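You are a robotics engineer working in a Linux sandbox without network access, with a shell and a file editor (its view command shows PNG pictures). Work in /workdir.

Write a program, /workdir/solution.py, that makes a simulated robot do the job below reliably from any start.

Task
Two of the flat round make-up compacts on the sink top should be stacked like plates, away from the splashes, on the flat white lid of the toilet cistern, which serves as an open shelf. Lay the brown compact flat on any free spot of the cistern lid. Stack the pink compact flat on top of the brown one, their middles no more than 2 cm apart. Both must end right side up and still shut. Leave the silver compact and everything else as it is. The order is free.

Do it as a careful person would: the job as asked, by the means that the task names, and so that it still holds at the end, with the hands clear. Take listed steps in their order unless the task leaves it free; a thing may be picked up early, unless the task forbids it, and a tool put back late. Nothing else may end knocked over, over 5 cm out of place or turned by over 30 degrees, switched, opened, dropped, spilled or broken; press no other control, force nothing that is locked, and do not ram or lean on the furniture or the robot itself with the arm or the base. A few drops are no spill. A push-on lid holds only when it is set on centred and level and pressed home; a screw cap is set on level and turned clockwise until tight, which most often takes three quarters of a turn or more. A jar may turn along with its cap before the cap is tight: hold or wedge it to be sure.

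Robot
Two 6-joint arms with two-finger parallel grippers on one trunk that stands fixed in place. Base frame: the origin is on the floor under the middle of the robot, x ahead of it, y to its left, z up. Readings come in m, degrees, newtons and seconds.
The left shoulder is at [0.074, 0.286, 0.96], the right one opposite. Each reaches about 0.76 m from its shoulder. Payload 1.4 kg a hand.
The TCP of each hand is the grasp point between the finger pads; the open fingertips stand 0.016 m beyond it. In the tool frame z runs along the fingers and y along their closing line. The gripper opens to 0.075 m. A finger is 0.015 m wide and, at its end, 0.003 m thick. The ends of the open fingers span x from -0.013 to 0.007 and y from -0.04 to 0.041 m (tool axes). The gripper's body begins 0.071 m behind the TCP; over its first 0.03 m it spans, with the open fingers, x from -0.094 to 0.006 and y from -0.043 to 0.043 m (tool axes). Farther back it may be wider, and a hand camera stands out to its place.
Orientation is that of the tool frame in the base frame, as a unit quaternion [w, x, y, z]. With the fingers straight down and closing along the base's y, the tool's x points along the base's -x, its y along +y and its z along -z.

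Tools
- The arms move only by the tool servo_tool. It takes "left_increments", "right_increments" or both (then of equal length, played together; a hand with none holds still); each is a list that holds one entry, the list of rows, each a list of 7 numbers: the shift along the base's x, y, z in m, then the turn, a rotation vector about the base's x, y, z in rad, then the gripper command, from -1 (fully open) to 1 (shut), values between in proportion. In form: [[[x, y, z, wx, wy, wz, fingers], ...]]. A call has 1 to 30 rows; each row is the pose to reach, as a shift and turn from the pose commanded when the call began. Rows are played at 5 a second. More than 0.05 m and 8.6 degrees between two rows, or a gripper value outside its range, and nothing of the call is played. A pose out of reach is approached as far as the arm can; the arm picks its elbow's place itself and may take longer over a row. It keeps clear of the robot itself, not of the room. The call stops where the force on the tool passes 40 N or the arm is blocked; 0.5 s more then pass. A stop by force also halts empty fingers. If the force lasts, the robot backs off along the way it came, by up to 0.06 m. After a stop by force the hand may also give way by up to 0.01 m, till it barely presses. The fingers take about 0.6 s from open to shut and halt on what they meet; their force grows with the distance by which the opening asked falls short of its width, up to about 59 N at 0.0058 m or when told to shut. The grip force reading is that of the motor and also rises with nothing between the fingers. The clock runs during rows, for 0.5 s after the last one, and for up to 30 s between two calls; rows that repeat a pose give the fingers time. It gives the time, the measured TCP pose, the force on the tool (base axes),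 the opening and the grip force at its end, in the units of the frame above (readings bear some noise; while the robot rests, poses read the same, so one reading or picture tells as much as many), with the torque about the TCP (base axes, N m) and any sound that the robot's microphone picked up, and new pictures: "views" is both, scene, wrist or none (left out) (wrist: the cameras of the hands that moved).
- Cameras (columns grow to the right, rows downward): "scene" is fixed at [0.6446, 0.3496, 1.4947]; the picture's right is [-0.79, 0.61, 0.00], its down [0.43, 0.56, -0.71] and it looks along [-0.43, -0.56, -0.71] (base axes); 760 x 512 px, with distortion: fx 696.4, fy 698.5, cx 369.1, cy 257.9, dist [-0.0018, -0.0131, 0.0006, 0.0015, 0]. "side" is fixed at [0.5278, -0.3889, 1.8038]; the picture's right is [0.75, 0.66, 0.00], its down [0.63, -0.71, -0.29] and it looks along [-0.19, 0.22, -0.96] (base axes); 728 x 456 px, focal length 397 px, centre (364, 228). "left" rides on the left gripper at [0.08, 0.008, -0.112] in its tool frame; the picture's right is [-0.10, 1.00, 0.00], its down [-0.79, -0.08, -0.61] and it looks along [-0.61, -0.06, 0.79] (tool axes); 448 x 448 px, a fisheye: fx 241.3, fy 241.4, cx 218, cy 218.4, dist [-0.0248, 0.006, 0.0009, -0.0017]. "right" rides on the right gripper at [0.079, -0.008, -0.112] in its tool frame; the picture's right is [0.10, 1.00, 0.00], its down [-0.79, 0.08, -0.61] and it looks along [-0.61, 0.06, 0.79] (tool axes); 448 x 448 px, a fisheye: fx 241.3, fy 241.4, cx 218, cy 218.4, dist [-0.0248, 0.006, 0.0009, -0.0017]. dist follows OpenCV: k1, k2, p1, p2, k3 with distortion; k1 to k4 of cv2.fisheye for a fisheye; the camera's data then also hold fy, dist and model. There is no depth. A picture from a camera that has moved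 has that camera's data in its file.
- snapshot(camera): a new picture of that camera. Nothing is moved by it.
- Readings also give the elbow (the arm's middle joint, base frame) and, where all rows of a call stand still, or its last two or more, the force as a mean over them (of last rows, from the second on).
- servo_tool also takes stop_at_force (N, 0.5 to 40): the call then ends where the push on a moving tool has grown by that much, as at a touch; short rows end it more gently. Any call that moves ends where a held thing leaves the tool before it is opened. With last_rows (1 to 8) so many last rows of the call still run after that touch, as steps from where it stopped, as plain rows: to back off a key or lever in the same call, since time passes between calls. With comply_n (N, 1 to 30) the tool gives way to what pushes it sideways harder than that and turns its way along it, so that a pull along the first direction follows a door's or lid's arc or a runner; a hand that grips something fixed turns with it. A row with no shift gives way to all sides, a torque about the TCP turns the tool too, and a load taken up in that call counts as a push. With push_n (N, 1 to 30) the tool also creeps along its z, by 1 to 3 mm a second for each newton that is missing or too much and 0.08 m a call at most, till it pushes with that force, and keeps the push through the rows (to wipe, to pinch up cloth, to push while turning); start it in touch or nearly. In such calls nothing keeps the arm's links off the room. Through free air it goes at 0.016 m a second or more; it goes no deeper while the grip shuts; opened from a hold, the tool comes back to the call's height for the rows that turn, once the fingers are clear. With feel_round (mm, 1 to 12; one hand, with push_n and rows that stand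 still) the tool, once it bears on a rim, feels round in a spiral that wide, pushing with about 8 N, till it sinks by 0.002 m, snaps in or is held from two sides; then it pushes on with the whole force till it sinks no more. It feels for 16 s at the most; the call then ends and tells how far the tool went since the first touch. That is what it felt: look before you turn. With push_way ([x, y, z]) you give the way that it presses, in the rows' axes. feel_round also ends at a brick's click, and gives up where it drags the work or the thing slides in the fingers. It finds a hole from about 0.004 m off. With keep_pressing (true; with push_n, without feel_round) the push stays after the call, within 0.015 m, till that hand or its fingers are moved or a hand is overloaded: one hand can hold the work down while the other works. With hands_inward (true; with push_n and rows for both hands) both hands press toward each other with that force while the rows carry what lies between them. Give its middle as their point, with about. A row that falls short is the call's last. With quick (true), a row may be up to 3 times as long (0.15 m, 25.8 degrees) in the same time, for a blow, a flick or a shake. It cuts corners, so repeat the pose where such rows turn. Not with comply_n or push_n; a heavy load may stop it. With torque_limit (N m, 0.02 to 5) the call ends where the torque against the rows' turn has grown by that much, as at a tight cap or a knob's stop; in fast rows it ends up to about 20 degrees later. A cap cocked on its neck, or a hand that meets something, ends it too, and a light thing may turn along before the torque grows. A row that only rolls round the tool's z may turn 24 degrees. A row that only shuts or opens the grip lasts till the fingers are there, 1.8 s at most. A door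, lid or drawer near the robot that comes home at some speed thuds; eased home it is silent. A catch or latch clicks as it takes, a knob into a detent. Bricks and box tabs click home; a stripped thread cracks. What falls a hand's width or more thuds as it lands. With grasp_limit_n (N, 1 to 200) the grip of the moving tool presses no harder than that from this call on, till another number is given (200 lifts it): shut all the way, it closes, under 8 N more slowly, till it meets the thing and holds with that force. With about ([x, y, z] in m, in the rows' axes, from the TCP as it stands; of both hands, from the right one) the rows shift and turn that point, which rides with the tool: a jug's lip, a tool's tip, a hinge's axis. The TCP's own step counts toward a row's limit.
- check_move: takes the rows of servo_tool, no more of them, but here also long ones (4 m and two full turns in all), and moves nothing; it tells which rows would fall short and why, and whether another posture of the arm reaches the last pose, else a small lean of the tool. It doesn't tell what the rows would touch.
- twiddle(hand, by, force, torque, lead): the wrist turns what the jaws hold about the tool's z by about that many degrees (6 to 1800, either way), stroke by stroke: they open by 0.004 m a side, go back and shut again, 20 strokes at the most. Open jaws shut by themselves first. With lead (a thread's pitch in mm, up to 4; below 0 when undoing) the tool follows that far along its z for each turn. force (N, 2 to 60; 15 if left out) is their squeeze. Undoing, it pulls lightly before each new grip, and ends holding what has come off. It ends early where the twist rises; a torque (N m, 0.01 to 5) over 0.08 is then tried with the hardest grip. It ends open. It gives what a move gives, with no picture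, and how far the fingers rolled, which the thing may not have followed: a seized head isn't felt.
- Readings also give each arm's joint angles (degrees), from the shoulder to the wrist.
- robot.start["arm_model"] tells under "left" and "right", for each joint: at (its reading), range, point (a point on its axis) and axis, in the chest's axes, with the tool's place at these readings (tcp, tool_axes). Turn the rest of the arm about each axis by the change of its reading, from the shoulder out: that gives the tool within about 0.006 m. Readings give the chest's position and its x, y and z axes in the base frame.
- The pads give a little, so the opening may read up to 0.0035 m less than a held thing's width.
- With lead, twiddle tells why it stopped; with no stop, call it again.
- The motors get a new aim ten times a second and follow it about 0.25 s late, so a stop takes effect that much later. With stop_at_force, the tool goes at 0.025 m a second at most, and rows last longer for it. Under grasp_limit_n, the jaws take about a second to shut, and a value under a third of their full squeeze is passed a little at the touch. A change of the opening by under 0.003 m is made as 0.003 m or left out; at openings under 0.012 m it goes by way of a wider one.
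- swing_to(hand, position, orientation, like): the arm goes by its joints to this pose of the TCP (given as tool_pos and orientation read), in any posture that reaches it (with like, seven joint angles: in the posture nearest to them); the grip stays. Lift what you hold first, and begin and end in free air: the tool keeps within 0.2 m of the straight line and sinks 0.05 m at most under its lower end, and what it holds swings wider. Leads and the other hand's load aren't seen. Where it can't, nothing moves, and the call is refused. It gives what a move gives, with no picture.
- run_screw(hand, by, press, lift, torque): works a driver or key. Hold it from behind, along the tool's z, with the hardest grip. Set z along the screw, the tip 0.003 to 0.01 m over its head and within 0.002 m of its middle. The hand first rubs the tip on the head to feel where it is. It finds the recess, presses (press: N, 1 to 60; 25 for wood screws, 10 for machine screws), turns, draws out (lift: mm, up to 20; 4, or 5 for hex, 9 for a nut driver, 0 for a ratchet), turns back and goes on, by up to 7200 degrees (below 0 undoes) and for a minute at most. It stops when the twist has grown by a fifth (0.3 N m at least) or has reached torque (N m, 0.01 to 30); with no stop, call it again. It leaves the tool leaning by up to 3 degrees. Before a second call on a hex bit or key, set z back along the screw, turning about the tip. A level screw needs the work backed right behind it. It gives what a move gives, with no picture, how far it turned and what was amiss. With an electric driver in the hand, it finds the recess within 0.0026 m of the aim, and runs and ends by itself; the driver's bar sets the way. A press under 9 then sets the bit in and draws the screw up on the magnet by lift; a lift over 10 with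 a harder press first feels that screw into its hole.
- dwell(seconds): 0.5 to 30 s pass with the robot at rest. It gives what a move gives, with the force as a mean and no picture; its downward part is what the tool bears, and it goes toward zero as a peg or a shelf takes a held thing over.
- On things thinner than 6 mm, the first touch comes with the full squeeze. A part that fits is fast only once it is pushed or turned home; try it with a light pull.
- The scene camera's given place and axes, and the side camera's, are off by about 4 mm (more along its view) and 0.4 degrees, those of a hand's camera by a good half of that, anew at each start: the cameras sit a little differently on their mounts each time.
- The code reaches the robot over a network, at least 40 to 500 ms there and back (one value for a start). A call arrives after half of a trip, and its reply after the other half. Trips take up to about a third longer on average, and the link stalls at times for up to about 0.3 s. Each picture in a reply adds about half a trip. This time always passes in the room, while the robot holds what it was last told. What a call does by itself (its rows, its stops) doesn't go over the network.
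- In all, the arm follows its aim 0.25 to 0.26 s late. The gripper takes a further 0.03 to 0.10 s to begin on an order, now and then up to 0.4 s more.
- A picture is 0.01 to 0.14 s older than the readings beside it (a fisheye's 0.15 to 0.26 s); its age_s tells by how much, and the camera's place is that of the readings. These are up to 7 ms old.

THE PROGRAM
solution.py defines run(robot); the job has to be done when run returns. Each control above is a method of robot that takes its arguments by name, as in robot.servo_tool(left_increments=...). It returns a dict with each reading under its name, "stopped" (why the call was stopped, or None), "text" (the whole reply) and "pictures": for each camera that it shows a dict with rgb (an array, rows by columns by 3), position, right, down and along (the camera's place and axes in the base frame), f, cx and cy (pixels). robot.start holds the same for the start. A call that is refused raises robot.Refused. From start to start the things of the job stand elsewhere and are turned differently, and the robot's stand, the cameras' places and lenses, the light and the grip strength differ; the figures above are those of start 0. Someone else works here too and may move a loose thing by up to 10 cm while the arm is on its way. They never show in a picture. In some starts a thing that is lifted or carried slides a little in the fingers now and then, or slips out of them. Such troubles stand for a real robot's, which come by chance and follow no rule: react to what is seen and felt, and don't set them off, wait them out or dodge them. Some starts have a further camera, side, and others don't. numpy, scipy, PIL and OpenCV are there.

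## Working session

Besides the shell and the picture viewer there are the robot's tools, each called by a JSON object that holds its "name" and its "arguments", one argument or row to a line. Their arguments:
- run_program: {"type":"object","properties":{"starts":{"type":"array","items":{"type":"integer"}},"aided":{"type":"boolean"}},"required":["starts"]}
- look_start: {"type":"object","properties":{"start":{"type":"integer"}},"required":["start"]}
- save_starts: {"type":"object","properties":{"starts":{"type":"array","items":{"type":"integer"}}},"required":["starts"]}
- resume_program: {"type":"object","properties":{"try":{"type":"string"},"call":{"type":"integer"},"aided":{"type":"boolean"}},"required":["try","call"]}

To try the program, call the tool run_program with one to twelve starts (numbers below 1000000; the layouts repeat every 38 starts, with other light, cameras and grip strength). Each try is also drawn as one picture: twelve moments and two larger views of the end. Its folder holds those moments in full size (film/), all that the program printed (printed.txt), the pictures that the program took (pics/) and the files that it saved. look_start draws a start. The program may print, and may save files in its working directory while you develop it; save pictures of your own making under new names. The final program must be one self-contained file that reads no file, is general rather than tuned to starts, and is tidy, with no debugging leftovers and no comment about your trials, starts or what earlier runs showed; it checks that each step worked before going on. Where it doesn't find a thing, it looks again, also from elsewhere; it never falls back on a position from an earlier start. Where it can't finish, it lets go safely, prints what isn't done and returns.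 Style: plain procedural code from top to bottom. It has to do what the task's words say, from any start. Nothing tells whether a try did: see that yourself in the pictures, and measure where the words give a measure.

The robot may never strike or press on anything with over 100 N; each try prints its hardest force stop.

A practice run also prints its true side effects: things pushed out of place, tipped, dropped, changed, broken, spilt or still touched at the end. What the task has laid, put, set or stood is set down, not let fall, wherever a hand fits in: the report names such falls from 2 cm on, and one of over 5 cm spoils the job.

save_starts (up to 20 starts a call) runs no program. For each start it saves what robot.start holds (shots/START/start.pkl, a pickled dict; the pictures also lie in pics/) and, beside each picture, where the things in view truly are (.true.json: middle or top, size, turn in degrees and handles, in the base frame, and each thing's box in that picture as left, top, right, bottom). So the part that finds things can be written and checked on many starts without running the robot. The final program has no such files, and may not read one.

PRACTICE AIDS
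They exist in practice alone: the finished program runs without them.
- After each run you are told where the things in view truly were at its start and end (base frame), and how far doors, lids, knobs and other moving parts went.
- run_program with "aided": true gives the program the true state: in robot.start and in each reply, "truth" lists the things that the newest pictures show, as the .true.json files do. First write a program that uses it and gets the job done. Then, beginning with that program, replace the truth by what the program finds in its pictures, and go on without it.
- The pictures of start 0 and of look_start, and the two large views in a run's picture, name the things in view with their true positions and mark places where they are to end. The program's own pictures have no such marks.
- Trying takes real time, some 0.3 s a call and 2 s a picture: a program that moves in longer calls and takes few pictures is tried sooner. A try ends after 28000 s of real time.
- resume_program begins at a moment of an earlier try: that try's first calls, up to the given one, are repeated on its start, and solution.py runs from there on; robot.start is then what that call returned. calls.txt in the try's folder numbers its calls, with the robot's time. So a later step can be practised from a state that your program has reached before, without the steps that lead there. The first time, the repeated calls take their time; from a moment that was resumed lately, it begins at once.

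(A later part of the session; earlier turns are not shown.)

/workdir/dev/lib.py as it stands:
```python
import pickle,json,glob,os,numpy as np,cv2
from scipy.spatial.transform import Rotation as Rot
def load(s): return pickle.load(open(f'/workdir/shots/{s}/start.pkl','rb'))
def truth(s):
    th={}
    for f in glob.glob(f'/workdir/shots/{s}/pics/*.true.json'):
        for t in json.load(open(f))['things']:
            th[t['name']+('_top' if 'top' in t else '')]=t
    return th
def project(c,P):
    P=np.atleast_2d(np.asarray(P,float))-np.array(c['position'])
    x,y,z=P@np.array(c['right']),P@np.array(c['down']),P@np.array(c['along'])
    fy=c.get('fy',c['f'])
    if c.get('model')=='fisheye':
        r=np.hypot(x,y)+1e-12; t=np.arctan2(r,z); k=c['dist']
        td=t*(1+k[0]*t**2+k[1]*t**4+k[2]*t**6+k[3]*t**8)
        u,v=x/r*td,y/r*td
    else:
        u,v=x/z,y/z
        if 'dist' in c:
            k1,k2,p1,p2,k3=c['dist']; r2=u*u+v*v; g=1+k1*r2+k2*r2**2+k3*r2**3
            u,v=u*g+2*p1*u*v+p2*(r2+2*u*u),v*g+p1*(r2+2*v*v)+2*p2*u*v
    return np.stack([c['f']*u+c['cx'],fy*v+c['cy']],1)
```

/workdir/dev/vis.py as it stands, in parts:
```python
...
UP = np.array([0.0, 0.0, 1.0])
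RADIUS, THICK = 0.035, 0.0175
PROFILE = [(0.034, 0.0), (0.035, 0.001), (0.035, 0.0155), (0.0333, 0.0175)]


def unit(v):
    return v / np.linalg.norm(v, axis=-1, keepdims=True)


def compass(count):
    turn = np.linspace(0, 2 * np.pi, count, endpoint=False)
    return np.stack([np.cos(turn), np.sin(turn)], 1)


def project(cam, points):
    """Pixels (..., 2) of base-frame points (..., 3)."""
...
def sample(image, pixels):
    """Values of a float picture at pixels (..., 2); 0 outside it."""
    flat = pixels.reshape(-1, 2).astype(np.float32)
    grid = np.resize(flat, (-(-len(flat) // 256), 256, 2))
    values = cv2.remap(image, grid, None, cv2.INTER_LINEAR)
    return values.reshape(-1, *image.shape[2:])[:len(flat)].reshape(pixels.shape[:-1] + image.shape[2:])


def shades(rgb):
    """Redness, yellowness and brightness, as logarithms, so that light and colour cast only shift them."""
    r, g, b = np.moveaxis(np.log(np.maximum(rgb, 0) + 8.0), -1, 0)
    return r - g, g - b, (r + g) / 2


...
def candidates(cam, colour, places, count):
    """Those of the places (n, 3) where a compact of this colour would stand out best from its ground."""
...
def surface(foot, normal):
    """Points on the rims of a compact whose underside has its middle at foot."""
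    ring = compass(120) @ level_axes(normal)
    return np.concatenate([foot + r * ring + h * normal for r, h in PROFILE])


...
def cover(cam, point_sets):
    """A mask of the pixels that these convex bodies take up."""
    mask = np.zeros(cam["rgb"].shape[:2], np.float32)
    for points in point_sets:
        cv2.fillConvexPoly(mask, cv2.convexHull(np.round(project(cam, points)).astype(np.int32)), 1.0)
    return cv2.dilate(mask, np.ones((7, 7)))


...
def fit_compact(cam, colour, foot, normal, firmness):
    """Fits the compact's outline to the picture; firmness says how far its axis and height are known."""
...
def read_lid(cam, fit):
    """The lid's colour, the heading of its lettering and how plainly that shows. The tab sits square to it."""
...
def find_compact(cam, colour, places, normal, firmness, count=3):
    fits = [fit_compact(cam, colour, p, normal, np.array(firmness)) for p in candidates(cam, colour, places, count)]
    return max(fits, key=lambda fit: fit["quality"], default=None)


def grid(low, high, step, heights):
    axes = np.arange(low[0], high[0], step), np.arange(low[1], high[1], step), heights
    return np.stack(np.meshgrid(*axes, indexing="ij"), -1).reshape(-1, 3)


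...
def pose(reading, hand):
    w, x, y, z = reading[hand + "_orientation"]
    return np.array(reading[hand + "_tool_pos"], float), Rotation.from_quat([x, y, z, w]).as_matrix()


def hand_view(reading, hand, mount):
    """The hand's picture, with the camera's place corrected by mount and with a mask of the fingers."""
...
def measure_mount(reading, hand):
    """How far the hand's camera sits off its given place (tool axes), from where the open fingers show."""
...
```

```bash
cd /workdir && cp dev/act.py dev/act_old.py
cat > dev/shelf.py <<'E'


def top_view(cam, height):
    """The picture laid flat on a level plane, as logarithms; a fourth layer tells where the fingers don't hide it."""
    pixels = project(cam, grid((0.0, -1.0), (1.0, 0.2), CELL, [height])).reshape(round(1.0 / CELL), -1, 2)
    picture = cv2.GaussianBlur(cam["rgb"].astype(np.float32), (0, 0), 1.0)
    logs = cv2.GaussianBlur(np.log(sample(picture, pixels) + 8.0), (0, 0), 0.6)
    shown = 1 - sample(cam["fingers"], pixels) if "fingers" in cam else np.ones(logs.shape[:2], np.float32)
    return np.dstack([logs, cv2.erode(shown, np.ones((3, 3)))])


def at(view, places):
    """Values of a top view at places (..., 2)."""
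    return sample(view, (places - [0.0, -1.0])[..., ::-1] / CELL)


def evenness(view, patches):
    """For each patch of places (n, m, 2), the share that shows one colour, and that colour."""
    inside = at(view, patches)
    shown = inside[..., 3]
    colour = (inside[..., :3] * shown[..., None]).sum(1, keepdims=True) / (shown.sum(1)[:, None, None] + 1e-6)
    even = np.clip(2 - np.abs(inside[..., :3] - colour).max(2) / 0.12, 0, 1) * (colour.min(2) > 4.3)
    return (even * shown).sum(1) / np.maximum(shown.sum(1), 0.67 * shown.shape[1]), colour


def plan_axes(yaw):
    return np.array([[np.cos(yaw), np.sin(yaw)], [-np.sin(yaw), np.cos(yaw)]])


def cistern_scores(view, ends, yaw):
    """For each place (n, 2), how well the cistern lid would fit the top view with the middle of its left end there."""
    turn, half = plan_axes(yaw), CISTERN_WIDTH / 2
    even, colour = evenness(view, ends[:, None] + grid((-0.06, -0.25), (0.09, -0.02), 0.028, [0])[:, :2] @ turn)
    score = even ** 3
    for first, last, out, gap, floor in (((half, -0.05), (half, -0.28), (1, 0), 0.008, 0.1),
                                         ((-0.07, 0.0), (0.07, 0.0), (0, 1), 0.008, 0.1),
                                         ((-half, -0.04), (-half, -0.2), (-1, 0), 0.016, 0.5)):
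        line = np.linspace(first, last, 12)
        deep, inner, outer = (at(view, ends[:, None] + (line + s * np.array(out)) @ turn) for s in (-0.025, -gap, gap))
        step = (inner - outer)[..., :3]
        edge = np.clip(np.maximum(step.mean(2), 0.4 * np.abs(step).max(2)) / 0.2, 0, 1)
        edge *= np.clip(2 - np.abs(deep[..., :3] - colour).max(2) / 0.2, 0, 1)
        shown = deep[..., 3] * outer[..., 3]
        score *= floor + (1 - floor) * (edge * shown).sum(1) / np.maximum(shown.sum(1), 7)
    return score


def find_cistern(cams):
    """The cistern lid (the middle of its left end, its axes and a free spot on it), or None."""
    ends, yaws = grid((0.2, -0.4), (0.7, 0.1), 0.01, [0])[:, :2], np.radians(np.arange(-16, 17, 4))
    views, total = [top_view(cam, CISTERN_Z - 0.01) for cam in cams], 0
    for cam, view in zip(cams, views):
        scores = np.stack([cistern_scores(view, ends, yaw).reshape(50, 50) for yaw in yaws], -1).astype(np.float32)
        total = total + ((scores + 2 * cv2.dilate(scores, np.ones((5, 5)))) / 3 if "fingers" in cam else scores)
    cell, k = np.unravel_index(total.argmax(), (len(ends), len(yaws)))
    end, turn = ends[cell], plan_axes(yaws[k])
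    spots = end + np.array([(0.01, -depth) for depth in (0.115, 0.15, 0.185, 0.22)]) @ turn
    disc = np.concatenate([radius * compass(16) for radius in (0.015, 0.035, 0.055)])
    free = np.max([evenness(view, spots[:, None] + disc)[0] for view in views], 0) > 0.93
    if total.max() < 0.45 or not free.any():
        return None
    return {"end": end, "axes": turn, "spot": np.append(spots[free.argmax()], CISTERN_Z)}
E
cat > dev/act.py <<'E'


def log(bot, tag, *words):  # DEV
    print(f"{bot['now']['t']:6.1f} {tag}", *[np.round(w, 4) if not isinstance(w, str) else w for w in words], file=bot["log"])  # DEV


def flat_way(yaw):
    return np.array([np.cos(yaw), np.sin(yaw), 0.0])


def hand_axes(yaw, tilt, up=UP):
    """Tool axes with a level closing line and the fingers leaning out from straight down toward the heading yaw."""
    across = unit(np.cross(up, flat_way(yaw)))
    along = np.sin(tilt) * np.cross(across, up) - np.cos(tilt) * up
    return np.stack([np.cross(across, along), across, along], 1)


def heading(axes):
    return np.arctan2(-axes[0, 1], axes[1, 1])


def stretch(hand, tcp, axes):
    """The distance from shoulder to wrist for this pose; a straight arm has 0.516."""
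    wrist = tcp + axes @ [-0.0434, 0.0, -0.1666] - SHOULDER[hand]
    out = unit(wrist * [1, 1, 0])
    link = unit(out * (axes[:, 2] @ out) + UP * axes[2, 2])
    return np.linalg.norm(wrist - 0.074 * link - 0.02 * out)


def play(bot, hand, rows, **options):
    rows = [[float(v) for v in row] + [bot["grip"][hand]] for row in rows]
    bot["now"] = bot["robot"].servo_tool(**{hand + "_increments": [rows]}, **options)
    bot["all"].append(bot["now"])  # DEV
    log(bot, f"  [{len(bot['all']) - 1}] {hand}", pose(bot["now"], hand)[0], "F", bot["now"][hand + "_contact_force"], "w", bot["now"][hand + "_width"], bot["now"][hand + "_finger_force"], str(bot["now"]["stopped"] or ""))  # DEV
    if bot["now"]["stopped"]:
        raise RuntimeError(f"the {hand} arm stopped: {bot['now']['stopped']}")


def move(bot, hand, tcp, axes=None, step=0.03):
    """Goes straight from the measured pose to this one and comes to rest."""
    here, now_axes = pose(bot["now"], hand)
    turn = np.zeros(3) if axes is None else Rotation.from_matrix(axes @ now_axes.T).as_rotvec()
    change = np.concatenate([tcp - here, turn])
    count = int(np.clip(np.ceil(max(np.linalg.norm(tcp - here) / step, np.linalg.norm(turn) / 0.1)), 1, 28))
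    play(bot, hand, [change * min(k / count, 1) for k in range(1, count + 3)])


def settle(bot, hand, tcp, axes, tolerance, step):
    """Moves, then takes up what the joints' friction has left over."""
    for _ in range(3):
        move(bot, hand, tcp, axes, step)
        if np.linalg.norm(pose(bot["now"], hand)[0] - tcp) < tolerance:
            break


def rise(bot, hand, height):
    tcp = pose(bot["now"], hand)[0]
    if tcp[2] < height - 0.01:
        move(bot, hand, np.append(tcp[:2], height), step=0.02)


def rest(bot, hand):
    """Takes the empty hand up and out of the way."""
    rise(bot, hand, TRAVEL_Z)
    move(bot, hand, REST[hand], hand_axes(0.0, 0.0), 0.04)


def set_fingers(bot, hand, grip):
    bot["grip"][hand] = grip
    play(bot, hand, np.zeros((7, 6)), grasp_limit_n=30)


def holds(bot, hand):
    return bot["grip"][hand] == SHUT and bot["now"][hand + "_width"] > 0.055


def picture(bot, hand):
    """A picture from the hand at rest."""
    play(bot, hand, np.zeros((1, 6)), views="wrist")
    return hand_view(bot["now"], hand, bot["mount"][hand])


def cameras(bot):
    """The fixed cameras and the right hand's, from the newest reading."""
    fixed = [cam for name, cam in bot["now"]["pictures"].items() if name not in SHOULDER]
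    return fixed + [hand_view(bot["now"], "right", bot["mount"]["right"])]


def search(bot, finder):
    """Gives finder new pictures, from one lookout after another, till it returns something."""
    for place, yaw in LOOKOUTS:
        rise(bot, "right", TRAVEL_Z)
        move(bot, "right", np.array(place), hand_axes(np.radians(yaw), np.radians(10)), 0.04)
        play(bot, "right", np.zeros((1, 6)), views="both")
        found = finder(cameras(bot))
        if found:
            return found
    return None


def survey(cams, colour):
    """The compact of this colour, anywhere on the sink top or the cistern lid, or None."""
    fits = []
    for cam in cams:
        offsets, firmness = (np.arange(-0.03, 0.04, 0.012), RIDING) if "fingers" in cam else (np.zeros(1), FIXED)
        for low, high, height in (((0.25, -0.2), (0.85, 0.3), COUNTER_Z), ((0.2, -0.65), (0.65, -0.1), CISTERN_Z)):
            fits.append(find_compact(cam, colour, grid(low, high, 0.006, height + offsets), UP, firmness))
    best = max(filter(None, fits), key=lambda fit: fit["quality"], default=None)
    return best if best and best["quality"] > 0.75 else None


def look(cam, colour, near, reaches=(0.03, 0.14)):
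    """The compact near where it is expected, as a hand's camera sees it in the frame of that arm's readings, or None."""
    for reach in reaches:
        heights = near["foot"][2] + np.arange(-0.032, 0.033, 0.008) * min(1.0, reach / 0.03)
        places = grid(near["foot"] - reach, near["foot"] + reach, max(0.003, reach / 25), heights)
        fit = find_compact(cam, colour, places, near["normal"], RIDING)
        if fit: log(BOT, "look " + colour, fit["foot"], np.degrees(fit["normal"][:2]).round(1), "q", round(fit["quality"], 2), "text", np.degrees(fit["lettering"]), round(fit["plain"], 1), "shade", np.round(fit["shade"], 2))  # DEV
        if fit and fit["quality"] > 0.6:
            return fit
    log(BOT, "look " + colour, "none")  # DEV
    return None


def on_cistern(bot, fit):
    across, along = bot["cistern"]["axes"] @ (fit["foot"][:2] - bot["cistern"]["end"])
    return abs(across) < 0.09 and -0.47 < along < -0.02 and abs(fit["foot"][2] - CISTERN_Z) < 0.05


def grip_pose(fit, axes, gap=0.0):
    """Where the TCP stands when the fingertips flank the compact's middle, or are still gap away along their line."""
    return fit["foot"] + 0.003 * fit["normal"] - axes @ (TIP + [0.0, 0.0, gap])


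def plan_grasp(bot, hand, fit):
    """Heading and tilt of a grasp that keeps the fingers off the lid's tab, and how far it lies out of easy reach."""
    first, last = (-70, -30) if on_cistern(bot, fit) else HEADINGS[hand]
    x, y, _ = fit["foot"] - SHOULDER[hand]
    plans = []
    for yaw in np.arange(first, last + 1, 5):
        for tilt in np.arange(44, 55, 2):
            axes = hand_axes(np.radians(yaw), np.radians(tilt), fit["normal"])
            beyond = max(0.0, stretch(hand, grip_pose(fit, axes), axes) - 0.5)
            tab = np.degrees(np.arccos(abs(np.cos(fit["lettering"] - np.radians(yaw)))))
            cost = 0.5 * abs(yaw - np.degrees(np.arctan2(y, x))) + 3 * max(0, 42 - tab) + 3 * tilt + 8000 * beyond
            plans.append((cost, np.radians(yaw), np.radians(tilt), beyond))
    return min(plans)[1:]


def pick(bot, hand, colour, fit):
    """Closes in along the fingers' line, looking at each stage, then grips the compact and lifts it a little."""
    yaw, tilt, _ = plan_grasp(bot, hand, fit)
    rise(bot, hand, TRAVEL_Z)
    axes = hand_axes(yaw, tilt)
    move(bot, hand, np.append(grip_pose(fit, axes, 0.12)[:2], TRAVEL_Z), axes)
    gaps = [0.12, 0.06, 0.025, 0.0]
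    for _ in range(12):
        gap = gaps.pop(0)
        axes = hand_axes(yaw, tilt, fit["normal"])
        settle(bot, hand, grip_pose(fit, axes, gap), axes, 0.002 + gap / 10, 0.01 + gap / 6)
        last, fit = fit, look(picture(bot, hand), colour, fit)
        if fit is None:
            raise RuntimeError(f"the {colour} compact isn't in front of the hand")
        tcp, axes = pose(bot["now"], hand)
        off = tcp - grip_pose(fit, axes, gap)
        log(bot, "off", (1000 * np.array([off @ flat_way(yaw), off @ axes[:, 1], off @ fit["normal"]])).round(1), "tips", np.round([(tcp + axes @ (TIP + [0, s * 0.0375, 0]) - fit["foot"]) @ fit["normal"] * 1000 for s in (-1, 1)], 1))  # DEV
        if np.linalg.norm(fit["foot"] - last["foot"]) > 0.03 + gap / 4:
            rise(bot, hand, fit["foot"][2] + 0.09)
            gaps = [0.12, 0.06, 0.025, 0.0]
        elif gap > 0.1:
            yaw, tilt, beyond = plan_grasp(bot, hand, fit)
            log(bot, "plan", np.degrees([yaw, tilt]), beyond)  # DEV
        elif not gaps:
            break
    bot["source"] = dict(fit, yaw=yaw)
    set_fingers(bot, hand, SHUT)
    if not holds(bot, hand):
        raise RuntimeError(f"the fingers missed the {colour} compact")
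    tcp, axes = pose(bot["now"], hand)
    bot["held"] = {"colour": colour, "foot": (fit["foot"] - tcp) @ axes * [1, 0, 1], "normal": fit["normal"] @ axes}
    move(bot, hand, tcp + 0.035 * UP, step=0.01)
    view_past_held(bot, hand)


def view_past_held(bot, hand):
    """Measures how the compact now sits in the fingers, and returns the picture with that compact masked."""
    cam, held = picture(bot, hand), bot["held"]
    if not holds(bot, hand):
        raise RuntimeError(f"the {held['colour']} compact slipped out of the fingers")
    tcp, axes = pose(bot["now"], hand)
    fit = look(cam, held["colour"], {"foot": tcp + axes @ held["foot"], "normal": axes @ held["normal"]}, (0.012, 0.03))
    if fit:
        held.update(foot=(fit["foot"] - tcp) @ axes, normal=fit["normal"] @ axes)
    log(bot, "held", (held["foot"] * 1000).round(1), np.degrees([np.arctan2(-held["normal"][0], -held["normal"][2]), held["normal"][1]]).round(1))  # DEV
    return dict(cam, screen=cover(cam, [surface(tcp + axes @ held["foot"], axes @ held["normal"])]))


def bring(bot, hand, foot, normal, yaw, tolerance=0.01):
    """Takes the held compact's underside to foot, square to normal."""
    held = bot["held"]
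    axes = hand_axes(yaw, min(np.arctan2(-held["normal"][0], -held["normal"][2]), np.radians(56)), normal)
    settle(bot, hand, foot - axes @ held["foot"], axes, tolerance, 0.02)


def touch_down(bot, hand, depth):
    """Lowers the held compact with a light push till it sinks no more, by depth at the most."""
    top = level = pose(bot["now"], hand)[0][2]
    while top - level < depth:
        play(bot, hand, np.zeros((6, 6)), push_n=3, push_way=[0, 0, -1])
        before, level = level, pose(bot["now"], hand)[0][2]
        if before - level < 0.0015:
            return
    raise RuntimeError("nothing bore the compact where it was to be set down")


def release(bot, hand):
    """Opens the fingers, draws them back and returns where the compact was left."""
    tcp, axes = pose(bot["now"], hand)
    left = {"foot": tcp + axes @ bot["held"]["foot"], "normal": axes @ bot["held"]["normal"]}
    set_fingers(bot, hand, OPEN)
    move(bot, hand, tcp + 0.07 * UP - 0.03 * flat_way(heading(axes)), step=0.01)
    return left


def lay(bot, hand, foot, yaw, margin):
    """Carries the held compact to a bare place whose height is known within margin, and returns it as it lies there."""
    source = bot["source"]
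    normal = Rotation.from_rotvec(UP * (yaw - source["yaw"])).apply(source["normal"])
    bring(bot, hand, np.append(foot[:2], max(source["foot"][2], foot[2]) + 0.035), normal, yaw, 0.02)
    view_past_held(bot, hand)
    bring(bot, hand, foot + margin * UP, normal, yaw)
    view_past_held(bot, hand)
    touch_down(bot, hand, 2 * margin + 0.01)
    left = release(bot, hand)
    return look(picture(bot, hand), bot["held"]["colour"], left)


def stack(bot, base):
    """Sets the held pink compact on the brown one, and returns both as they then lie."""
    yaw = np.radians(-30)
    bring(bot, "right", np.append(base["foot"][:2], bot["source"]["foot"][2] + 0.035), base["normal"], yaw, 0.02)
    view_past_held(bot, "right")
    gap = 0.05
    for _ in range(10):
        bring(bot, "right", base["foot"] + (THICK + gap) * base["normal"], base["normal"], yaw, 0.003 + gap / 10)
        if gap < 0.01:
            touch_down(bot, "right", 0.03)
        base = look(view_past_held(bot, "right"), "brown", base)
        if base is None:
            raise RuntimeError("the brown compact doesn't show under the pink one")
        tcp, axes = pose(bot["now"], "right")
        aside, above = seat({"foot": tcp + axes @ bot["held"]["foot"]}, base)
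        log(bot, "seat", aside * 1000, above * 1000)  # DEV
        if gap < 0.01 and aside < 0.008 and abs(above) < 0.006:
            break
        gap = 0.03 if aside > 0.015 else 0.02 if gap != 0.02 else 0.006
    else:
        raise RuntimeError("the pink compact couldn't be centred on the brown one")
    left = release(bot, "right")
    cam = picture(bot, "right")
    top = look(cam, "pink", left)
    if top:
        base = look(dict(cam, screen=cover(cam, [surface(top["foot"], top["normal"])])), "brown", base, (0.015,)) or base
        log(bot, "final seat", np.array(seat(top, base)) * 1000)  # DEV
    return top, base


def seat(top, base):
    """How far one compact lies aside of the other's middle, and how high over its lid."""
    apart = top["foot"] - base["foot"]
    return np.linalg.norm(np.cross(apart, base["normal"])), apart @ base["normal"] - THICK


def stacked(top, base):
    aside, above = seat(top, base)
    return aside < 0.014 and abs(above) < 0.008 and top["normal"] @ base["normal"] > np.cos(np.radians(6))


def advance(bot, known):
    """Makes the next move of the job, and notes in known where it leaves the compacts."""
    colour = "pink" if known["brown"] and on_cistern(bot, known["brown"]) else "brown"
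    fit, known[colour] = known[colour], None
    if fit is None:
        known[colour] = search(bot, lambda cams: survey(cams, colour))
        if known[colour] is None:
            raise RuntimeError(f"the {colour} compact wasn't found")
        return
    beyond = {hand: plan_grasp(bot, hand, fit)[2] for hand in SHOULDER}
    hand = "right" if beyond["right"] <= beyond["left"] + 0.008 else "left"
    log(bot, "advance " + colour, fit["foot"], hand, str(beyond))  # DEV
    pick(bot, hand, colour, fit)
    if hand == "left":
        known[colour] = lay(bot, hand, bot["source"]["foot"] - [0.12, 0.0, 0.0], bot["source"]["yaw"], 0.012)
        rest(bot, hand)
    elif colour == "brown":
        known[colour] = lay(bot, hand, bot["cistern"]["spot"], np.radians(-30), 0.035)
    else:
        known["pink"], known["brown"] = stack(bot, known["brown"])


def let_go(bot):
    """Puts a compact that is still held back where it was taken, and lifts the hands clear."""
    for hand in SHOULDER:
        if holds(bot, hand):
            rise(bot, hand, COUNTER_Z + 0.06)
            lay(bot, hand, bot["source"]["foot"], bot["source"]["yaw"], 0.012)
        elif bot["grip"][hand] == SHUT:
            rise(bot, hand, pose(bot["now"], hand)[0][2] + 0.04)
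            set_fingers(bot, hand, OPEN)
        rest(bot, hand)


def run(robot):
    bot = {"robot": robot, "now": robot.start, "grip": {"left": OPEN, "right": OPEN},
           "mount": {hand: measure_mount(robot.start, hand)[0] for hand in SHOULDER}}
    global BOT; BOT = bot; bot.update(log=open("log.txt", "w", buffering=1), all=[robot.start])  # DEV
    import atexit, pickle  # DEV
    cams = cameras(bot)
    known = {colour: survey(cams, colour) for colour in ("brown", "pink")}
    bot["cistern"] = find_cistern(cams)
    log(bot, "start", str(known), str(bot["cistern"]))  # DEV
    for hand in SHOULDER:
        rest(bot, hand)
    bot["cistern"] = bot["cistern"] or search(bot, find_cistern)
    if bot["cistern"] is None:
        print("Not done: no free spot on the cistern lid was found, so both compacts are where they were.")
        return
    done = False
    for _ in range(12):
        try:
            advance(bot, known)
        except (RuntimeError, robot.Refused) as trouble:
            print(f"Trying again: {trouble}.")
            log(bot, "TROUBLE " + str(trouble))  # DEV
            let_go(bot)
        done = all(known.values()) and on_cistern(bot, known["brown"]) and stacked(known["pink"], known["brown"])
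        if done:
            break
    let_go(bot)
    print("Done." if done else "Not done.")
    pickle.dump(bot["all"], open("log.pkl", "wb"))  # DEV
E
python3 - <<'E'
import re
p='/workdir/dev/vis.py'; s=open(p).read()
s=s.replace('''PROFILE = [(0.034, 0.0), (0.035, 0.001), (0.035, 0.0155), (0.0333, 0.0175)]
''','''PROFILE = [(0.034, 0.0), (0.035, 0.001), (0.035, 0.0155), (0.0333, 0.0175)]
COUNTER_Z, CISTERN_Z, CISTERN_WIDTH = 0.844, 0.745, 0.216
CELL = 0.005
FIXED, RIDING = np.array([0, 0, 2, 2, 2]), np.array([0, 0, 0, 0.2, 0.2])

SHOULDER = {"left": np.array([0.06, 0.3, 0.96]), "right": np.array([0.06, -0.3, 0.96])}
REST = {"left": np.array([0.27, 0.3, 1.04]), "right": np.array([0.31, -0.22, 1.04])}
HEADINGS = {"left": (-40, 15), "right": (-25, 40)}
LOOKOUTS = [((0.42, -0.1, 1.03), 20), ((0.36, -0.22, 1.04), 0), ((0.46, -0.03, 1.0), -15), ((0.33, -0.33, 1.06), 25)]
TRAVEL_Z = 0.96
TIP = np.array([0.006, 0.0, 0.0168])
OPEN, SHUT = -1.0, 1.0
''')
s=s.replace('''    fits = [fit_compact(cam, colour, p, normal, np.array(firmness)) for p in candidates(cam, colour, places, count)]
    return max(fits, key=lambda fit: fit["quality"], default=None)''','''    fits = [fit_compact(cam, colour, p, normal, firmness) for p in candidates(cam, colour, places, count)]
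    for fit in fits:
        rgb, fit["lettering"], fit["plain"] = read_lid(cam, fit)
        fit["shade"] = np.zeros(3) if rgb is None else np.array(shades(rgb))
        if rgb is not None and colour == "brown" and fit["shade"][0] - fit["shade"][1] > 0.15 and fit["shade"][2] > 4.8:
            fit["quality"] = 0.0
    return max(fits, key=lambda fit: fit["quality"], default=None)''')
open(p,'w').write(s)
E
cat > dev/build.sh <<'E'
#!/bin/bash
cd /workdir
cat dev/vis.py dev/shelf.py dev/act.py > solution.py
if [ "$1" = final ]; then python3 - <<'P'
import re
s=''.join(l for l in open('solution.py') if '# DEV' not in l)
s=re.sub(r'\n{4,}','\n\n\n',s)
open('solution.py','w').write(s)
P
fi
python3 -m pyflakes solution.py 2>/dev/null || python3 -m py_compile solution.py
E
chmod +x dev/build.sh; dev/build.sh
cat > dev/t12.py <<'E'
import sys,time; sys.path.insert(0,'dev'); sys.path.insert(0,'.')
import lib
from solution import *
for s in range(58):
    d=lib.load(s); th=lib.truth(s)
    bot={'now':d,'mount':{'right':measure_mount(d,'right')[0]}}
    cams=cameras(bot); t0=time.time()
    out=f'{s:2d} L{np.round(d["left_tool_pos"],2)} R{np.round(d["right_tool_pos"],2)}'
    for c,n in (('brown','bronzer compact'),('pink','blush compact')):
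        f=survey(cams,c)
        out+=f' | {c} '+('NONE' if f is None else f"{((f['foot']-th[n]['centre']+[0,0,.005])*1000).round()} q{f['quality']:.2f} t{(np.degrees(f['lettering'])-th[n]['yaw']+90)%180-90:.0f}")
    c=find_cistern(cams)
    out+=' | '+('NONE' if c is None else str(((c['spot']-th['cistern lid_top']['top'])[:2]*1000).round()))
    print(out,round(time.time()-t0,1))
E
python3 dev/t12.py
```

```text
 0 L[0.27 0.05 1.01] R[ 0.32 -0.24  1.01] | brown [-4. 12. -9.] q1.00 t4 | pink [-2. -4. -0.] q1.00 t-2 | [ 28. 126.] 1.6
 1 L[0.3  0.4  1.01] R[ 0.29 -0.26  1.01] | brown [-3. -0. -0.] q1.00 t-1 | pink [ 5. -0.  0.] q1.00 t-1 | [ 18. 126.] 1.5
 2 L[0.3  0.4  1.01] R[ 0.31 -0.25  1.01] | brown [ 2.  5. -0.] q0.98 t4 | pink [ 2.  5. -0.] q0.97 t0 | [ 28. 126.] 1.4
 3 L[0.3  0.4  1.01] R[ 0.32 -0.23  1.01] | brown [-3. -1. -0.] q1.00 t2 | pink NONE | [ 14. 147.] 1.4
 4 L[0.29 0.43 1.01] R[ 0.3  -0.15  1.01] | brown [ 4. -2. -0.] q1.00 t-1 | pink [ 5. -3.  0.] q1.00 t0 | [ 26. 136.] 1.3
 5 L[0.27 0.05 1.01] R[ 0.3  -0.25  1.01] | brown [ 4. -6. -0.] q1.00 t-1 | pink [ 5. -6. -0.] q0.91 t-1 | [ 28. 126.] 1.3
 6 L[0.29 0.43 1.01] R[ 0.29 -0.16  1.01] | brown [ 6. -3. -0.] q1.00 t1 | pink [ 7. -3. -0.] q1.00 t1 | [ 26. 116.] 1.4
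 7 L[0.31 0.3  1.01] R[ 0.28 -0.28  1.01] | brown [-5.  7. -0.] q1.00 t-1 | pink [-6. -1. -0.] q1.00 t1 | [ 18. 136.] 1.5
 8 L[0.31 0.3  1.01] R[ 0.28 -0.34  1.01] | brown [ 3. -2. -0.] q1.00 t-1 | pink [ 4. -2.  0.] q0.99 t3 | [ 26. 126.] 1.6
 9 L[0.3  0.41 1.01] R[ 0.28 -0.18  1.01] | brown [-0.  3.  0.] q0.97 t2 | pink [ 1.  3. -0.] q1.00 t1 | [ 26. 136.] 1.5
10 L[0.26 0.08 1.01] R[ 0.33 -0.27  1.01] | brown [ -5.  10. -23.] q1.00 t3 | pink [-2.  5. -0.] q1.00 t1 | [ 18. 126.] 1.5
11 L[0.3  0.4  1.01] R[ 0.31 -0.25  1.01] | brown [-0. -0. -0.] q1.00 t-2 | pink [ 2. -5. -0.] q1.00 t4 | [ 28. 126.] 1.6
12 L[0.3  0.4  1.01] R[ 0.32 -0.3   1.01] | brown [ 0. -9. -0.] q1.00 t1 | pink [-1. -9. -0.] q1.00 t1 | [ 18. 126.] 1.5
13 L[0.3  0.4  1.01] R[ 0.29 -0.27  1.01] | brown [ 8. -9. -0.] q1.00 t1 | pink [-3. -3. -0.] q0.93 t0 | [  6. 126.] 1.4
14 L[0.27 0.03 1.01] R[ 0.33 -0.3   1.01] | brown [-6. -5. -0.] q1.00 t-1 | pink [-7. -5. -0.] q1.00 t1 | [ 18. 126.] 1.5
15 L[0.3  0.39 1.01] R[ 0.28 -0.27  1.01] | brown [ 5. 17. -4.] q1.00 t1 | pink [-1. -3. -0.] q0.97 t1 | [ 16. 136.] 1.5
16 L[0.27 0.05 1.01] R[ 0.29 -0.27  1.03] | brown [ 1. -5. -0.] q1.00 t1 | pink [ 1. -3.  0.] q1.00 t0 | [ 18. 136.] 1.4
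17 L[0.31 0.3  1.01] R[ 0.29 -0.27  1.01] | brown [-3.  2. -0.] q1.00 t1 | pink [ 6. -8. -0.] q1.00 t1 | [ 26. 126.] 1.4
18 L[0.3  0.4  1.01] R[ 0.3  -0.26  1.01] | brown [-0. -6. -0.] q1.00 t1 | pink [ 2. -7. -0.] q0.98 t1 | [ 16. 126.] 1.5
19 L[0.31 0.3  1.01] R[ 0.32 -0.23  1.01] | brown [15.  2. -8.] q0.92 t0 | pink [ 5. -4.  0.] q1.00 t-1 | [ 28. 116.] 1.5
20 L[0.3  0.4  1.01] R[ 0.31 -0.25  1.01] | brown [ 8. -3. -0.] q0.92 t1 | pink [ 9. -5.  0.] q0.98 t-1 | [ 26. 126.] 1.5
21 L[0.27 0.02 1.01] R[ 0.27 -0.29  1.01] | brown [  3. -11.  -0.] q0.95 t2 | pink [  5. -10.   0.] q0.96 t3 | [ 18. 116.] 1.5
22 L[0.28 0.43 1.01] R[ 0.29 -0.17  1.01] | brown [ 4. -1. -0.] q1.00 t-1 | pink [ 6.  0. -0.] q1.00 t-1 | [ 28. 126.] 1.4
23 L[0.27 0.02 1.01] R[ 0.3  -0.29  1.01] | brown [ -3.  14. -15.] q1.00 t6 | pink [ 3. -6.  0.] q1.00 t-1 | [ 28. 106.] 1.4
24 L[0.31 0.3  1.01] R[ 0.28 -0.28  1.01] | brown [-10.  -4.  -0.] q1.00 t-1 | pink [-10.  -1.  -0.] q1.00 t0 | [ 18. 126.] 1.4
25 L[0.31 0.3  1.01] R[ 0.29 -0.26  1.01] | brown [10. 12. -3.] q1.00 t0 | pink [ 3.  6. -0.] q1.00 t-1 | [ 28. 136.] 1.4
26 L[0.3  0.4  1.01] R[ 0.31 -0.25  1.01] | brown [-4.  1. -0.] q1.00 t0 | pink [-4.  1. -0.] q1.00 t-2 | [ 18. 126.] 1.2
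27 L[0.27 0.04 1.01] R[ 0.31 -0.37  1.01] | brown [ -5. -10.  -0.] q1.00 t-1 | pink [-3. -9.  0.] q0.97 t1 | [  6. 116.] 1.5
28 L[0.3  0.4  1.01] R[ 0.31 -0.24  1.01] | brown [-2. -9. -0.] q0.89 t-1 | pink [ 0. -2. -0.] q1.00 t-1 | [ 18. 126.] 1.5
29 L[0.31 0.3  1.01] R[ 0.33 -0.3   1.01] | brown [-4. -2. -0.] q1.00 t-2 | pink [ 3. -7.  0.] q1.00 t-3 | [ 18. 126.] 1.5
30 L[0.3  0.4  1.01] R[ 0.28 -0.28  1.01] | brown [  8.  14. -16.] q1.00 t-1 | pink [-5.  2. -0.] q1.00 t1 | [ 18. 136.] 1.5
31 L[0.27 0.06 1.01] R[ 0.3  -0.26  1.01] | brown [ 10. -10.  -0.] q1.00 t0 | pink [ 4. -2. -0.] q1.00 t0 | [ 28. 126.] 1.3
32 L[0.27 0.03 1.01] R[ 0.26 -0.29  1.01] | brown [ 3. -0. -0.] q1.00 t-1 | pink [-1.  6. -0.] q1.00 t0 | [ 28. 126.] 1.5
33 L[0.27 0.05 1.01] R[ 0.28 -0.19  1.01] | brown [ 0. -0. -0.] q0.97 t-1 | pink [-4.  3. -0.] q1.00 t-1 | [ 18. 126.] 1.5
34 L[0.27 0.05 1.01] R[ 0.34 -0.24  1.01] | brown [-1.  1. -0.] q1.00 t0 | pink [6. 0. 0.] q0.94 t0 | [ 28. 136.] 1.4
35 L[0.31 0.3  1.01] R[ 0.3  -0.32  1.01] | brown [-3. 10. -0.] q1.00 t1 | pink [ 6. -3.  0.] q1.00 t0 | [ 16. 126.] 1.5
36 L[0.3  0.4  1.01] R[ 0.28 -0.28  1.01] | brown [-2. -2. -0.] q1.00 t1 | pink [-1. -4. -0.] q1.00 t-2 | [ 18. 126.] 1.5
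37 L[0.3  0.4  1.01] R[ 0.31 -0.24  1.01] | brown [-7.  1. -0.] q1.00 t1 | pink [-8.  0. -0.] q1.00 t2 | [  6. 126.] 1.4
38 L[0.28 0.02 1.01] R[ 0.34 -0.28  1.01] | brown [-8.  5. -9.] q1.00 t4 | pink [ -1. -10.  -0.] q1.00 t-2 | [ 28. 126.] 1.5
39 L[0.3  0.4  1.01] R[ 0.23 -0.15  1.03] | brown [  0. -13.  -0.] q0.95 t-1 | pink [  1. -13.  -0.] q0.98 t2 | [ 18. 116.] 1.4
40 L[0.3  0.4  1.01] R[ 0.3  -0.25  1.01] | brown [ 1. -3. -0.] q0.92 t1 | pink [ 2. -4.  0.] q1.00 t0 | [ 28. 136.] 1.5
41 L[0.3  0.4  1.01] R[ 0.31 -0.25  1.01] | brown [-10.  14.  -0.] q1.00 t2 | pink [ 5. -2. -0.] q1.00 t-1 | [ 14. 137.] 1.3
42 L[0.29 0.43 1.01] R[ 0.31 -0.24  1.01] | brown [  6.  15. -17.] q0.95 t-1 | pink [ -6. -12.   0.] q0.98 t0 | [ 18. 116.] 1.4
43 L[0.31 0.3  1.01] R[ 0.31 -0.24  1.01] | brown [-2.  9. -0.] q1.00 t-1 | pink [ 1.  5. -0.] q1.00 t-1 | [  8. 136.] 1.4
44 L[0.29 0.42 1.01] R[ 0.32 -0.23  1.01] | brown [ 2. -6. -0.] q0.94 t1 | pink [ 3. -7. -0.] q1.00 t-2 | [ 28. 126.] 1.3
45 L[0.31 0.39 1.01] R[ 0.31 -0.25  1.01] | brown [-6.  1. -0.] q1.00 t-1 | pink [ 3. -3. -0.] q1.00 t1 | [ 16. 126.] 1.3
46 L[0.31 0.3  1.01] R[ 0.28 -0.28  1.01] | brown [-10.  13.  -3.] q1.00 t-1 | pink [-1.  8. -0.] q1.00 t0 | [ 18. 136.] 1.4
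47 L[0.3  0.41 1.01] R[ 0.29 -0.27  1.01] | brown [-7. 26. -2.] q1.00 t5 | pink [-2. -9.  0.] q1.00 t1 | [ 18. 116.] 1.4
48 L[0.26 0.08 1.01] R[ 0.32 -0.23  1.01] | brown [ 4.  3. -0.] q1.00 t0 | pink [-0.  2. -0.] q1.00 t1 | [ 14. 137.] 1.4
49 L[0.31 0.3  1.01] R[ 0.31 -0.3   1.01] | brown [25.  9.  3.] q1.00 t-5 | pink [  6. -13.   0.] q1.00 t4 | [ 28. 126.] 1.4
50 L[0.3  0.4  1.01] R[ 0.3  -0.25  1.01] | brown [ 1. -1. -0.] q1.00 t1 | pink [  0. -11.   0.] q0.98 t-2 | [ 28. 136.] 1.3
51 L[0.31 0.3  1.01] R[ 0.32 -0.23  1.01] | brown [ 0. -3. -0.] q1.00 t1 | pink NONE | [ 28. 116.] 1.2
52 L[0.31 0.3  1.01] R[ 0.31 -0.25  1.01] | brown [ 6. -3. -0.] q0.95 t2 | pink [ 7. -2.  0.] q1.00 t1 | [ 28. 136.] 1.4
53 L[0.3  0.39 1.01] R[ 0.34 -0.24  1.01] | brown [ 0. 12. -1.] q1.00 t1 | pink [-2. -7.  0.] q0.98 t-2 | [ 18. 126.] 1.4
54 L[0.31 0.3  1.01] R[ 0.31 -0.24  1.01] | brown [  1.   8. -13.] q1.00 t1 | pink [ -5. -11.   0.] q1.00 t0 | [ 18. 116.] 1.4
55 L[0.31 0.3  1.01] R[ 0.3  -0.34  1.01] | brown [-3.  7. -0.] q1.00 t1 | pink [14. -2. -0.] q1.00 t1 | [ 28. 136.] 1.5
56 L[0.3  0.4  1.01] R[ 0.32 -0.23  1.01] | brown [ 0.  5. -0.] q1.00 t1 | pink [-2. -9. -0.] q1.00 t1 | [ 16. 126.] 1.5
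57 L[0.3  0.39 1.01] R[ 0.29 -0.27  1.01] | brown [  7. -11.  -0.] q0.95 t0 | pink [  8. -10.   0.] q1.00 t-1 | [ 28. 116.] 1.4
```

```bash
cd /workdir && sed -i 's/\[(0.01, -depth)/[(0.0, -depth)/' dev/shelf.py && dev/build.sh
```

```text
(no output)
```

{"name": "run_program", "arguments": {
  "starts": [2,4,0]
}}

```text
start 2: the program ran to its end; ended at 120 s after 81 calls; force stops 0; side effects: none; picture: runs/007_start2/film.png
truly, at the start (base frame, m): bronzer compact middle [0.444, -0.033, 0.849], turned 95.0 degrees; cistern lid top [0.424, -0.401, 0.745], turned -94.0 degrees; blush compact middle [0.651, -0.035, 0.849], turned -81.0 degrees; shower curtain middle [0.322, 0.651, 1.049], its own corners [[0.019, 0.652, 0.171], [0.655, 0.637, 0.171], [0.63, 0.677, 1.93], [0.05, 0.717, 1.93]], 3% lying open; eye shadow compact lid middle [0.497, 0.51, 0.859], turned to -0.0 degrees (shut 0.0, open 115.0); air freshener can button middle [0.403, -0.507, 0.968], slid to -0.0 (shut 0.0, open 0.004); eye shadow compact middle [0.497, 0.51, 0.849], turned -90.0 degrees; bronzer compact lid middle [0.444, -0.033, 0.859], turned to -0.0 degrees (shut 0.0, open 115.0); air freshener can middle [0.403, -0.507, 0.853], turned -135.0 degrees; flush lever middle [0.337, -0.235, 0.671], turned to -0.0 degrees (shut 0.0, open 28.0); cistern lid middle [0.424, -0.401, 0.725], turned -94.0 degrees; wipes canister lid middle [0.382, -0.592, 0.953], turned to -0.0 degrees (shut 0.0, open 120.0); wipes canister middle [0.387, -0.592, 0.846], turned -120.0 degrees; shower liner middle [0.287, 0.774, 1.089], its own corners [[-0.059, 0.784, 0.252], [0.573, 0.82, 0.25], [0.6, 0.777, 1.93], [-0.02, 0.733, 1.93]], 4% lying open; toilet lid middle [0.288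, -0.403, 0.627], turned to 97.5 degrees (shut 0.0, open 98.0); toilet seat middle [0.269, -0.402, 0.626], turned to 97.0 degrees (shut 0.0, open 97.0)
truly, at the end (base frame, m): bronzer compact middle [0.443, -0.283, 0.749], turned 35.0 degrees; cistern lid top [0.424, -0.401, 0.745], turned -94.0 degrees; blush compact middle [0.455, -0.283, 0.767], turned -132.0 degrees; air freshener can button middle [0.403, -0.507, 0.968], slid to -0.0 (shut 0.0, open 0.004); blush compact lid middle [0.455, -0.282, 0.776], turned to -0.0 degrees (shut 0.0, open 115.0); bronzer compact lid middle [0.444, -0.284, 0.759], turned to -0.0 degrees (shut 0.0, open 115.0); air freshener can middle [0.403, -0.507, 0.853], turned -135.0 degrees; eye shadow compact lid middle [0.497, 0.51, 0.859], turned to -0.0 degrees (shut 0.0, open 115.0); shower curtain middle [0.322, 0.651, 1.049], its own corners [[0.019, 0.652, 0.171], [0.655, 0.637, 0.171], [0.63, 0.677, 1.93], [0.05, 0.717, 1.93]], 3% lying open; eye shadow compact middle [0.497, 0.51, 0.849], turned -90.0 degrees; flush lever middle [0.337, -0.235, 0.671], turned to -0.0 degrees (shut 0.0, open 28.0); cistern lid middle [0.424, -0.401, 0.725], turned -94.0 degrees; wipes canister lid middle [0.382, -0.592, 0.953], turned to -0.0 degrees (shut 0.0, open 120.0); wipes canister middle [0.387, -0.592, 0.846], turned -120.0 degrees; pop-up stopper middle [0.595, 0.25, 0.734], slid to 0.0 (shut 0.0, open 0.012); toilet lid middle [0.288, -0.403, 0.627], turned to 97.5 degrees (shut 0.0, open 98.0)
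truly, parts that move: eye shadow compact lid turns from 0 (shut) to 115 (open) degrees: -0 at the start, -0 to -0 on the way, -0 at the end; air freshener can button slides from 0 (shut) to 4 (open) mm: -0 at the start, -0 to -0 on the way, -0 at the end; bronzer compact lid turns from 0 (shut) to 115 (open) degrees: -0 at the start, -0 to -0 on the way, -0 at the end; flush lever turns from 0 (shut) to 28 (open) degrees: -0 at the start, -0 to -0 on the way, -0 at the end; wipes canister lid turns from 0 (shut) to 120 (open) degrees: -0 at the start, -0 to -0 on the way, -0 at the end; toilet lid turns from 0 (shut) to 98 (open) degrees: 97.5 at the start, 97.5 to 97.5 on the way, 97.5 at the end; toilet seat turns from 0 (shut) to 97 (open) degrees: 97 at the start, 97 to 97 on the way, 97 at the end; blush compact lid turns from 0 (shut) to 115 (open) degrees: -0 at the start, -0 to -0 on the way, -0 at the end
Done.

start 4: the program ran to its end; ended at 264 s after 168 calls; force stops 0; side effects: none; picture: runs/007_start4/film.png
truly, at the start (base frame, m): bronzer compact middle [0.48, 0.026, 0.849], turned -65.0 degrees; cistern lid top [0.474, -0.351, 0.745], turned -94.0 degrees; blush compact middle [0.703, 0.053, 0.849], turned -6.0 degrees; shower curtain middle [0.372, 0.701, 1.049], its own corners [[0.069, 0.702, 0.171], [0.705, 0.687, 0.171], [0.68, 0.727, 1.93], [0.1, 0.767, 1.93]], 3% lying open; bronzer compact lid middle [0.48, 0.026, 0.859], turned to -0.0 degrees (shut 0.0, open 115.0); air freshener can button middle [0.453, -0.457, 0.968], slid to -0.0 (shut 0.0, open 0.004); flush lever middle [0.387, -0.185, 0.671], turned to -0.0 degrees (shut 0.0, open 28.0); air freshener can middle [0.453, -0.457, 0.853], turned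 -135.0 degrees; cistern lid middle [0.474, -0.351, 0.725], turned -94.0 degrees; eye shadow compact lid middle [0.635, 0.56, 0.859], turned to -0.0 degrees (shut 0.0, open 115.0); shower liner middle [0.337, 0.824, 1.089], its own corners [[-0.009, 0.834, 0.252], [0.623, 0.87, 0.25], [0.65, 0.827, 1.93], [0.03, 0.783, 1.93]], 4% lying open; eye shadow compact middle [0.635, 0.56, 0.849], turned -90.0 degrees; wipes canister lid middle [0.432, -0.542, 0.953], turned to -0.0 degrees (shut 0.0, open 120.0); toilet seat middle [0.319, -0.352, 0.626], turned to 97.0 degrees (shut 0.0, open 97.0); toilet lid middle [0.338, -0.353, 0.627], turned to 97.5 degrees (shut 0.0, open 98.0); wipes canister middle [0.437, -0.542, 0.846], turned -120.0 degrees
truly, at the end (base frame, m): bronzer compact middle [0.518, -0.21, 0.749], turned -133.0 degrees; cistern lid top [0.474, -0.351, 0.745], turned -94.0 degrees; blush compact middle [0.524, -0.213, 0.767], turned -43.0 degrees; air freshener can button middle [0.453, -0.457, 0.968], slid to -0.0 (shut 0.0, open 0.004); air freshener can middle [0.453, -0.457, 0.853], turned -135.0 degrees; blush compact lid middle [0.524, -0.213, 0.776], turned to -0.0 degrees (shut 0.0, open 115.0); bronzer compact lid middle [0.518, -0.209, 0.758], turned to -0.0 degrees (shut 0.0, open 115.0); wipes canister lid middle [0.432, -0.542, 0.953], turned to -0.0 degrees (shut 0.0, open 120.0); flush lever middle [0.387, -0.185, 0.671], turned to -0.0 degrees (shut 0.0, open 28.0); cistern lid middle [0.474, -0.351, 0.725], turned -94.0 degrees; wipes canister middle [0.437, -0.542, 0.846], turned -120.0 degrees; shower curtain middle [0.372, 0.701, 1.049], its own corners [[0.069, 0.702, 0.171], [0.705, 0.687, 0.171], [0.68, 0.727, 1.93], [0.1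, 0.767, 1.93]], 3% lying open; toilet lid middle [0.338, -0.353, 0.627], turned to 97.5 degrees (shut 0.0, open 98.0); toilet seat middle [0.319, -0.352, 0.626], turned to 97.0 degrees (shut 0.0, open 97.0)
truly, parts that move: bronzer compact lid turns from 0 (shut) to 115 (open) degrees: -0 at the start, -0 to -0 on the way, -0 at the end; air freshener can button slides from 0 (shut) to 4 (open) mm: -0 at the start, -0 to -0 on the way, -0 at the end; flush lever turns from 0 (shut) to 28 (open) degrees: -0 at the start, -0 to -0 on the way, -0 at the end; eye shadow compact lid turns from 0 (shut) to 115 (open) degrees: -0 at the start, -0 to -0 on the way, -0 at the end; wipes canister lid turns from 0 (shut) to 120 (open) degrees: -0 at the start, -0 to -0 on the way, -0 at the end; toilet seat turns from 0 (shut) to 97 (open) degrees: 97 at the start, 97 to 97 on the way, 97 at the end; toilet lid turns from 0 (shut) to 98 (open) degrees: 97.5 at the start, 97.5 to 97.5 on the way, 97.5 at the end; blush compact lid turns from 0 (shut) to 115 (open) degrees: -0 at the start, -0 to -0 on the way, -0 at the end
Trying again: the brown compact doesn't show under the pink one.
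Done.

start 0: the program ran to its end; ended at 231 s after 147 calls; force stops 0; side effects: compact2 tipped; compact2 on the floor; compact2 was dropped, not set down; picture: runs/007_start0/film.png
truly, at the start (base frame, m): bronzer compact middle [0.357, 0.008, 0.849], turned 89.0 degrees; cistern lid top [0.374, -0.401, 0.745], turned -94.0 degrees; blush compact middle [0.455, 0.011, 0.849], turned -76.0 degrees; bronzer compact lid middle [0.357, 0.008, 0.859], turned to -0.0 degrees (shut 0.0, open 115.0); blush compact lid middle [0.455, 0.011, 0.859], turned to -0.0 degrees (shut 0.0, open 115.0); air freshener can button middle [0.353, -0.507, 0.968], slid to -0.0 (shut 0.0, open 0.004); air freshener can middle [0.353, -0.507, 0.853], turned -135.0 degrees; cistern lid middle [0.374, -0.401, 0.725], turned -94.0 degrees; flush lever middle [0.287, -0.235, 0.671], turned to -0.0 degrees (shut 0.0, open 28.0); wipes canister lid middle [0.332, -0.592, 0.953], turned to -0.0 degrees (shut 0.0, open 120.0); wipes canister middle [0.337, -0.592, 0.846], turned -120.0 degrees; small hairbrush middle [0.679, 0.017, 0.901], turned -97.0 degrees; travel spray middle [0.675, 0.022, 0.876], turned -94.0 degrees; clear toiletry case lid middle [0.695, 0.024, 0.967], turned to -0.0 degrees (shut 0.0, open 95.0); toilet lid middle [0.238, -0.403, 0.627], turned to 97.5 degrees (shut 0.0, open 98.0); toilet seat middle [0.219, -0.402, 0.626], turned to 97.0 degrees (shut 0.0, open 97.0)
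truly, at the end (base frame, m): bronzer compact middle [0.394, -0.276, 0.749], turned 14.0 degrees; cistern lid top [0.374, -0.401, 0.745], turned -94.0 degrees; blush compact middle [0.541, -0.319, 0.016], turned 52.0 degrees; air freshener can button middle [0.353, -0.507, 0.968], slid to -0.0 (shut 0.0, open 0.004); bronzer compact lid middle [0.394, -0.276, 0.759], turned to -0.0 degrees (shut 0.0, open 115.0); eye shadow compact lid middle [0.408, 0.51, 0.859], turned to -0.0 degrees (shut 0.0, open 115.0); eye shadow compact middle [0.408, 0.51, 0.849], turned -90.0 degrees; air freshener can middle [0.353, -0.507, 0.853], turned -135.0 degrees; shower curtain middle [0.272, 0.651, 1.049], its own corners [[-0.031, 0.652, 0.171], [0.605, 0.637, 0.171], [0.58, 0.677, 1.93], [0.0, 0.717, 1.93]], 3% lying open; wipes canister lid middle [0.332, -0.592, 0.953], turned to -0.0 degrees (shut 0.0, open 120.0); cistern lid middle [0.374, -0.401, 0.725], turned -94.0 degrees; flush lever middle [0.287, -0.235, 0.671], turned to -0.0 degrees (shut 0.0, open 28.0); wipes canister middle [0.337, -0.592, 0.846], turned -120.0 degrees; pop-up stopper middle [0.545, 0.25, 0.734], slid to 0.0 (shut 0.0, open 0.012)
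truly, parts that move: bronzer compact lid turns from 0 (shut) to 115 (open) degrees: -0 at the start, -0 to -0 on the way, -0 at the end; blush compact lid turns from 0 (shut) to 115 (open) degrees: -0 at the start, -0 to -0 on the way, 0 at the end; air freshener can button slides from 0 (shut) to 4 (open) mm: -0 at the start, -0 to -0 on the way, -0 at the end; flush lever turns from 0 (shut) to 28 (open) degrees: -0 at the start, -0 to -0 on the way, -0 at the end; wipes canister lid turns from 0 (shut) to 120 (open) degrees: -0 at the start, -0 to -0 on the way, -0 at the end; clear toiletry case lid turns from 0 (shut) to 95 (open) degrees: -0 at the start, -0 to -0 on the way, -0 at the end; toilet lid turns from 0 (shut) to 98 (open) degrees: 97.5 at the start, 97.5 to 97.5 on the way, 97.5 at the end; toilet seat turns from 0 (shut) to 97 (open) degrees: 97 at the start, 97 to 97 on the way, 97 at the end
Trying again: the right arm stopped: stopped in row 6 (right hand): the held thing left the tool; the commanded pose is now the measured one.
Trying again: the right arm stopped: stopped in row 8 (right hand): the held thing left the tool; the commanded pose is now the measured one.
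Trying again: the pink compact wasn't found.
Trying again: the pink compact wasn't found.
Trying again: the pink compact wasn't found.
Trying again: the pink compact wasn't found.
Trying again: the pink compact wasn't found.
Trying again: the pink compact wasn't found.
Trying again: the pink compact wasn't found.
Trying again: the pink compact wasn't found.
Not done.
```

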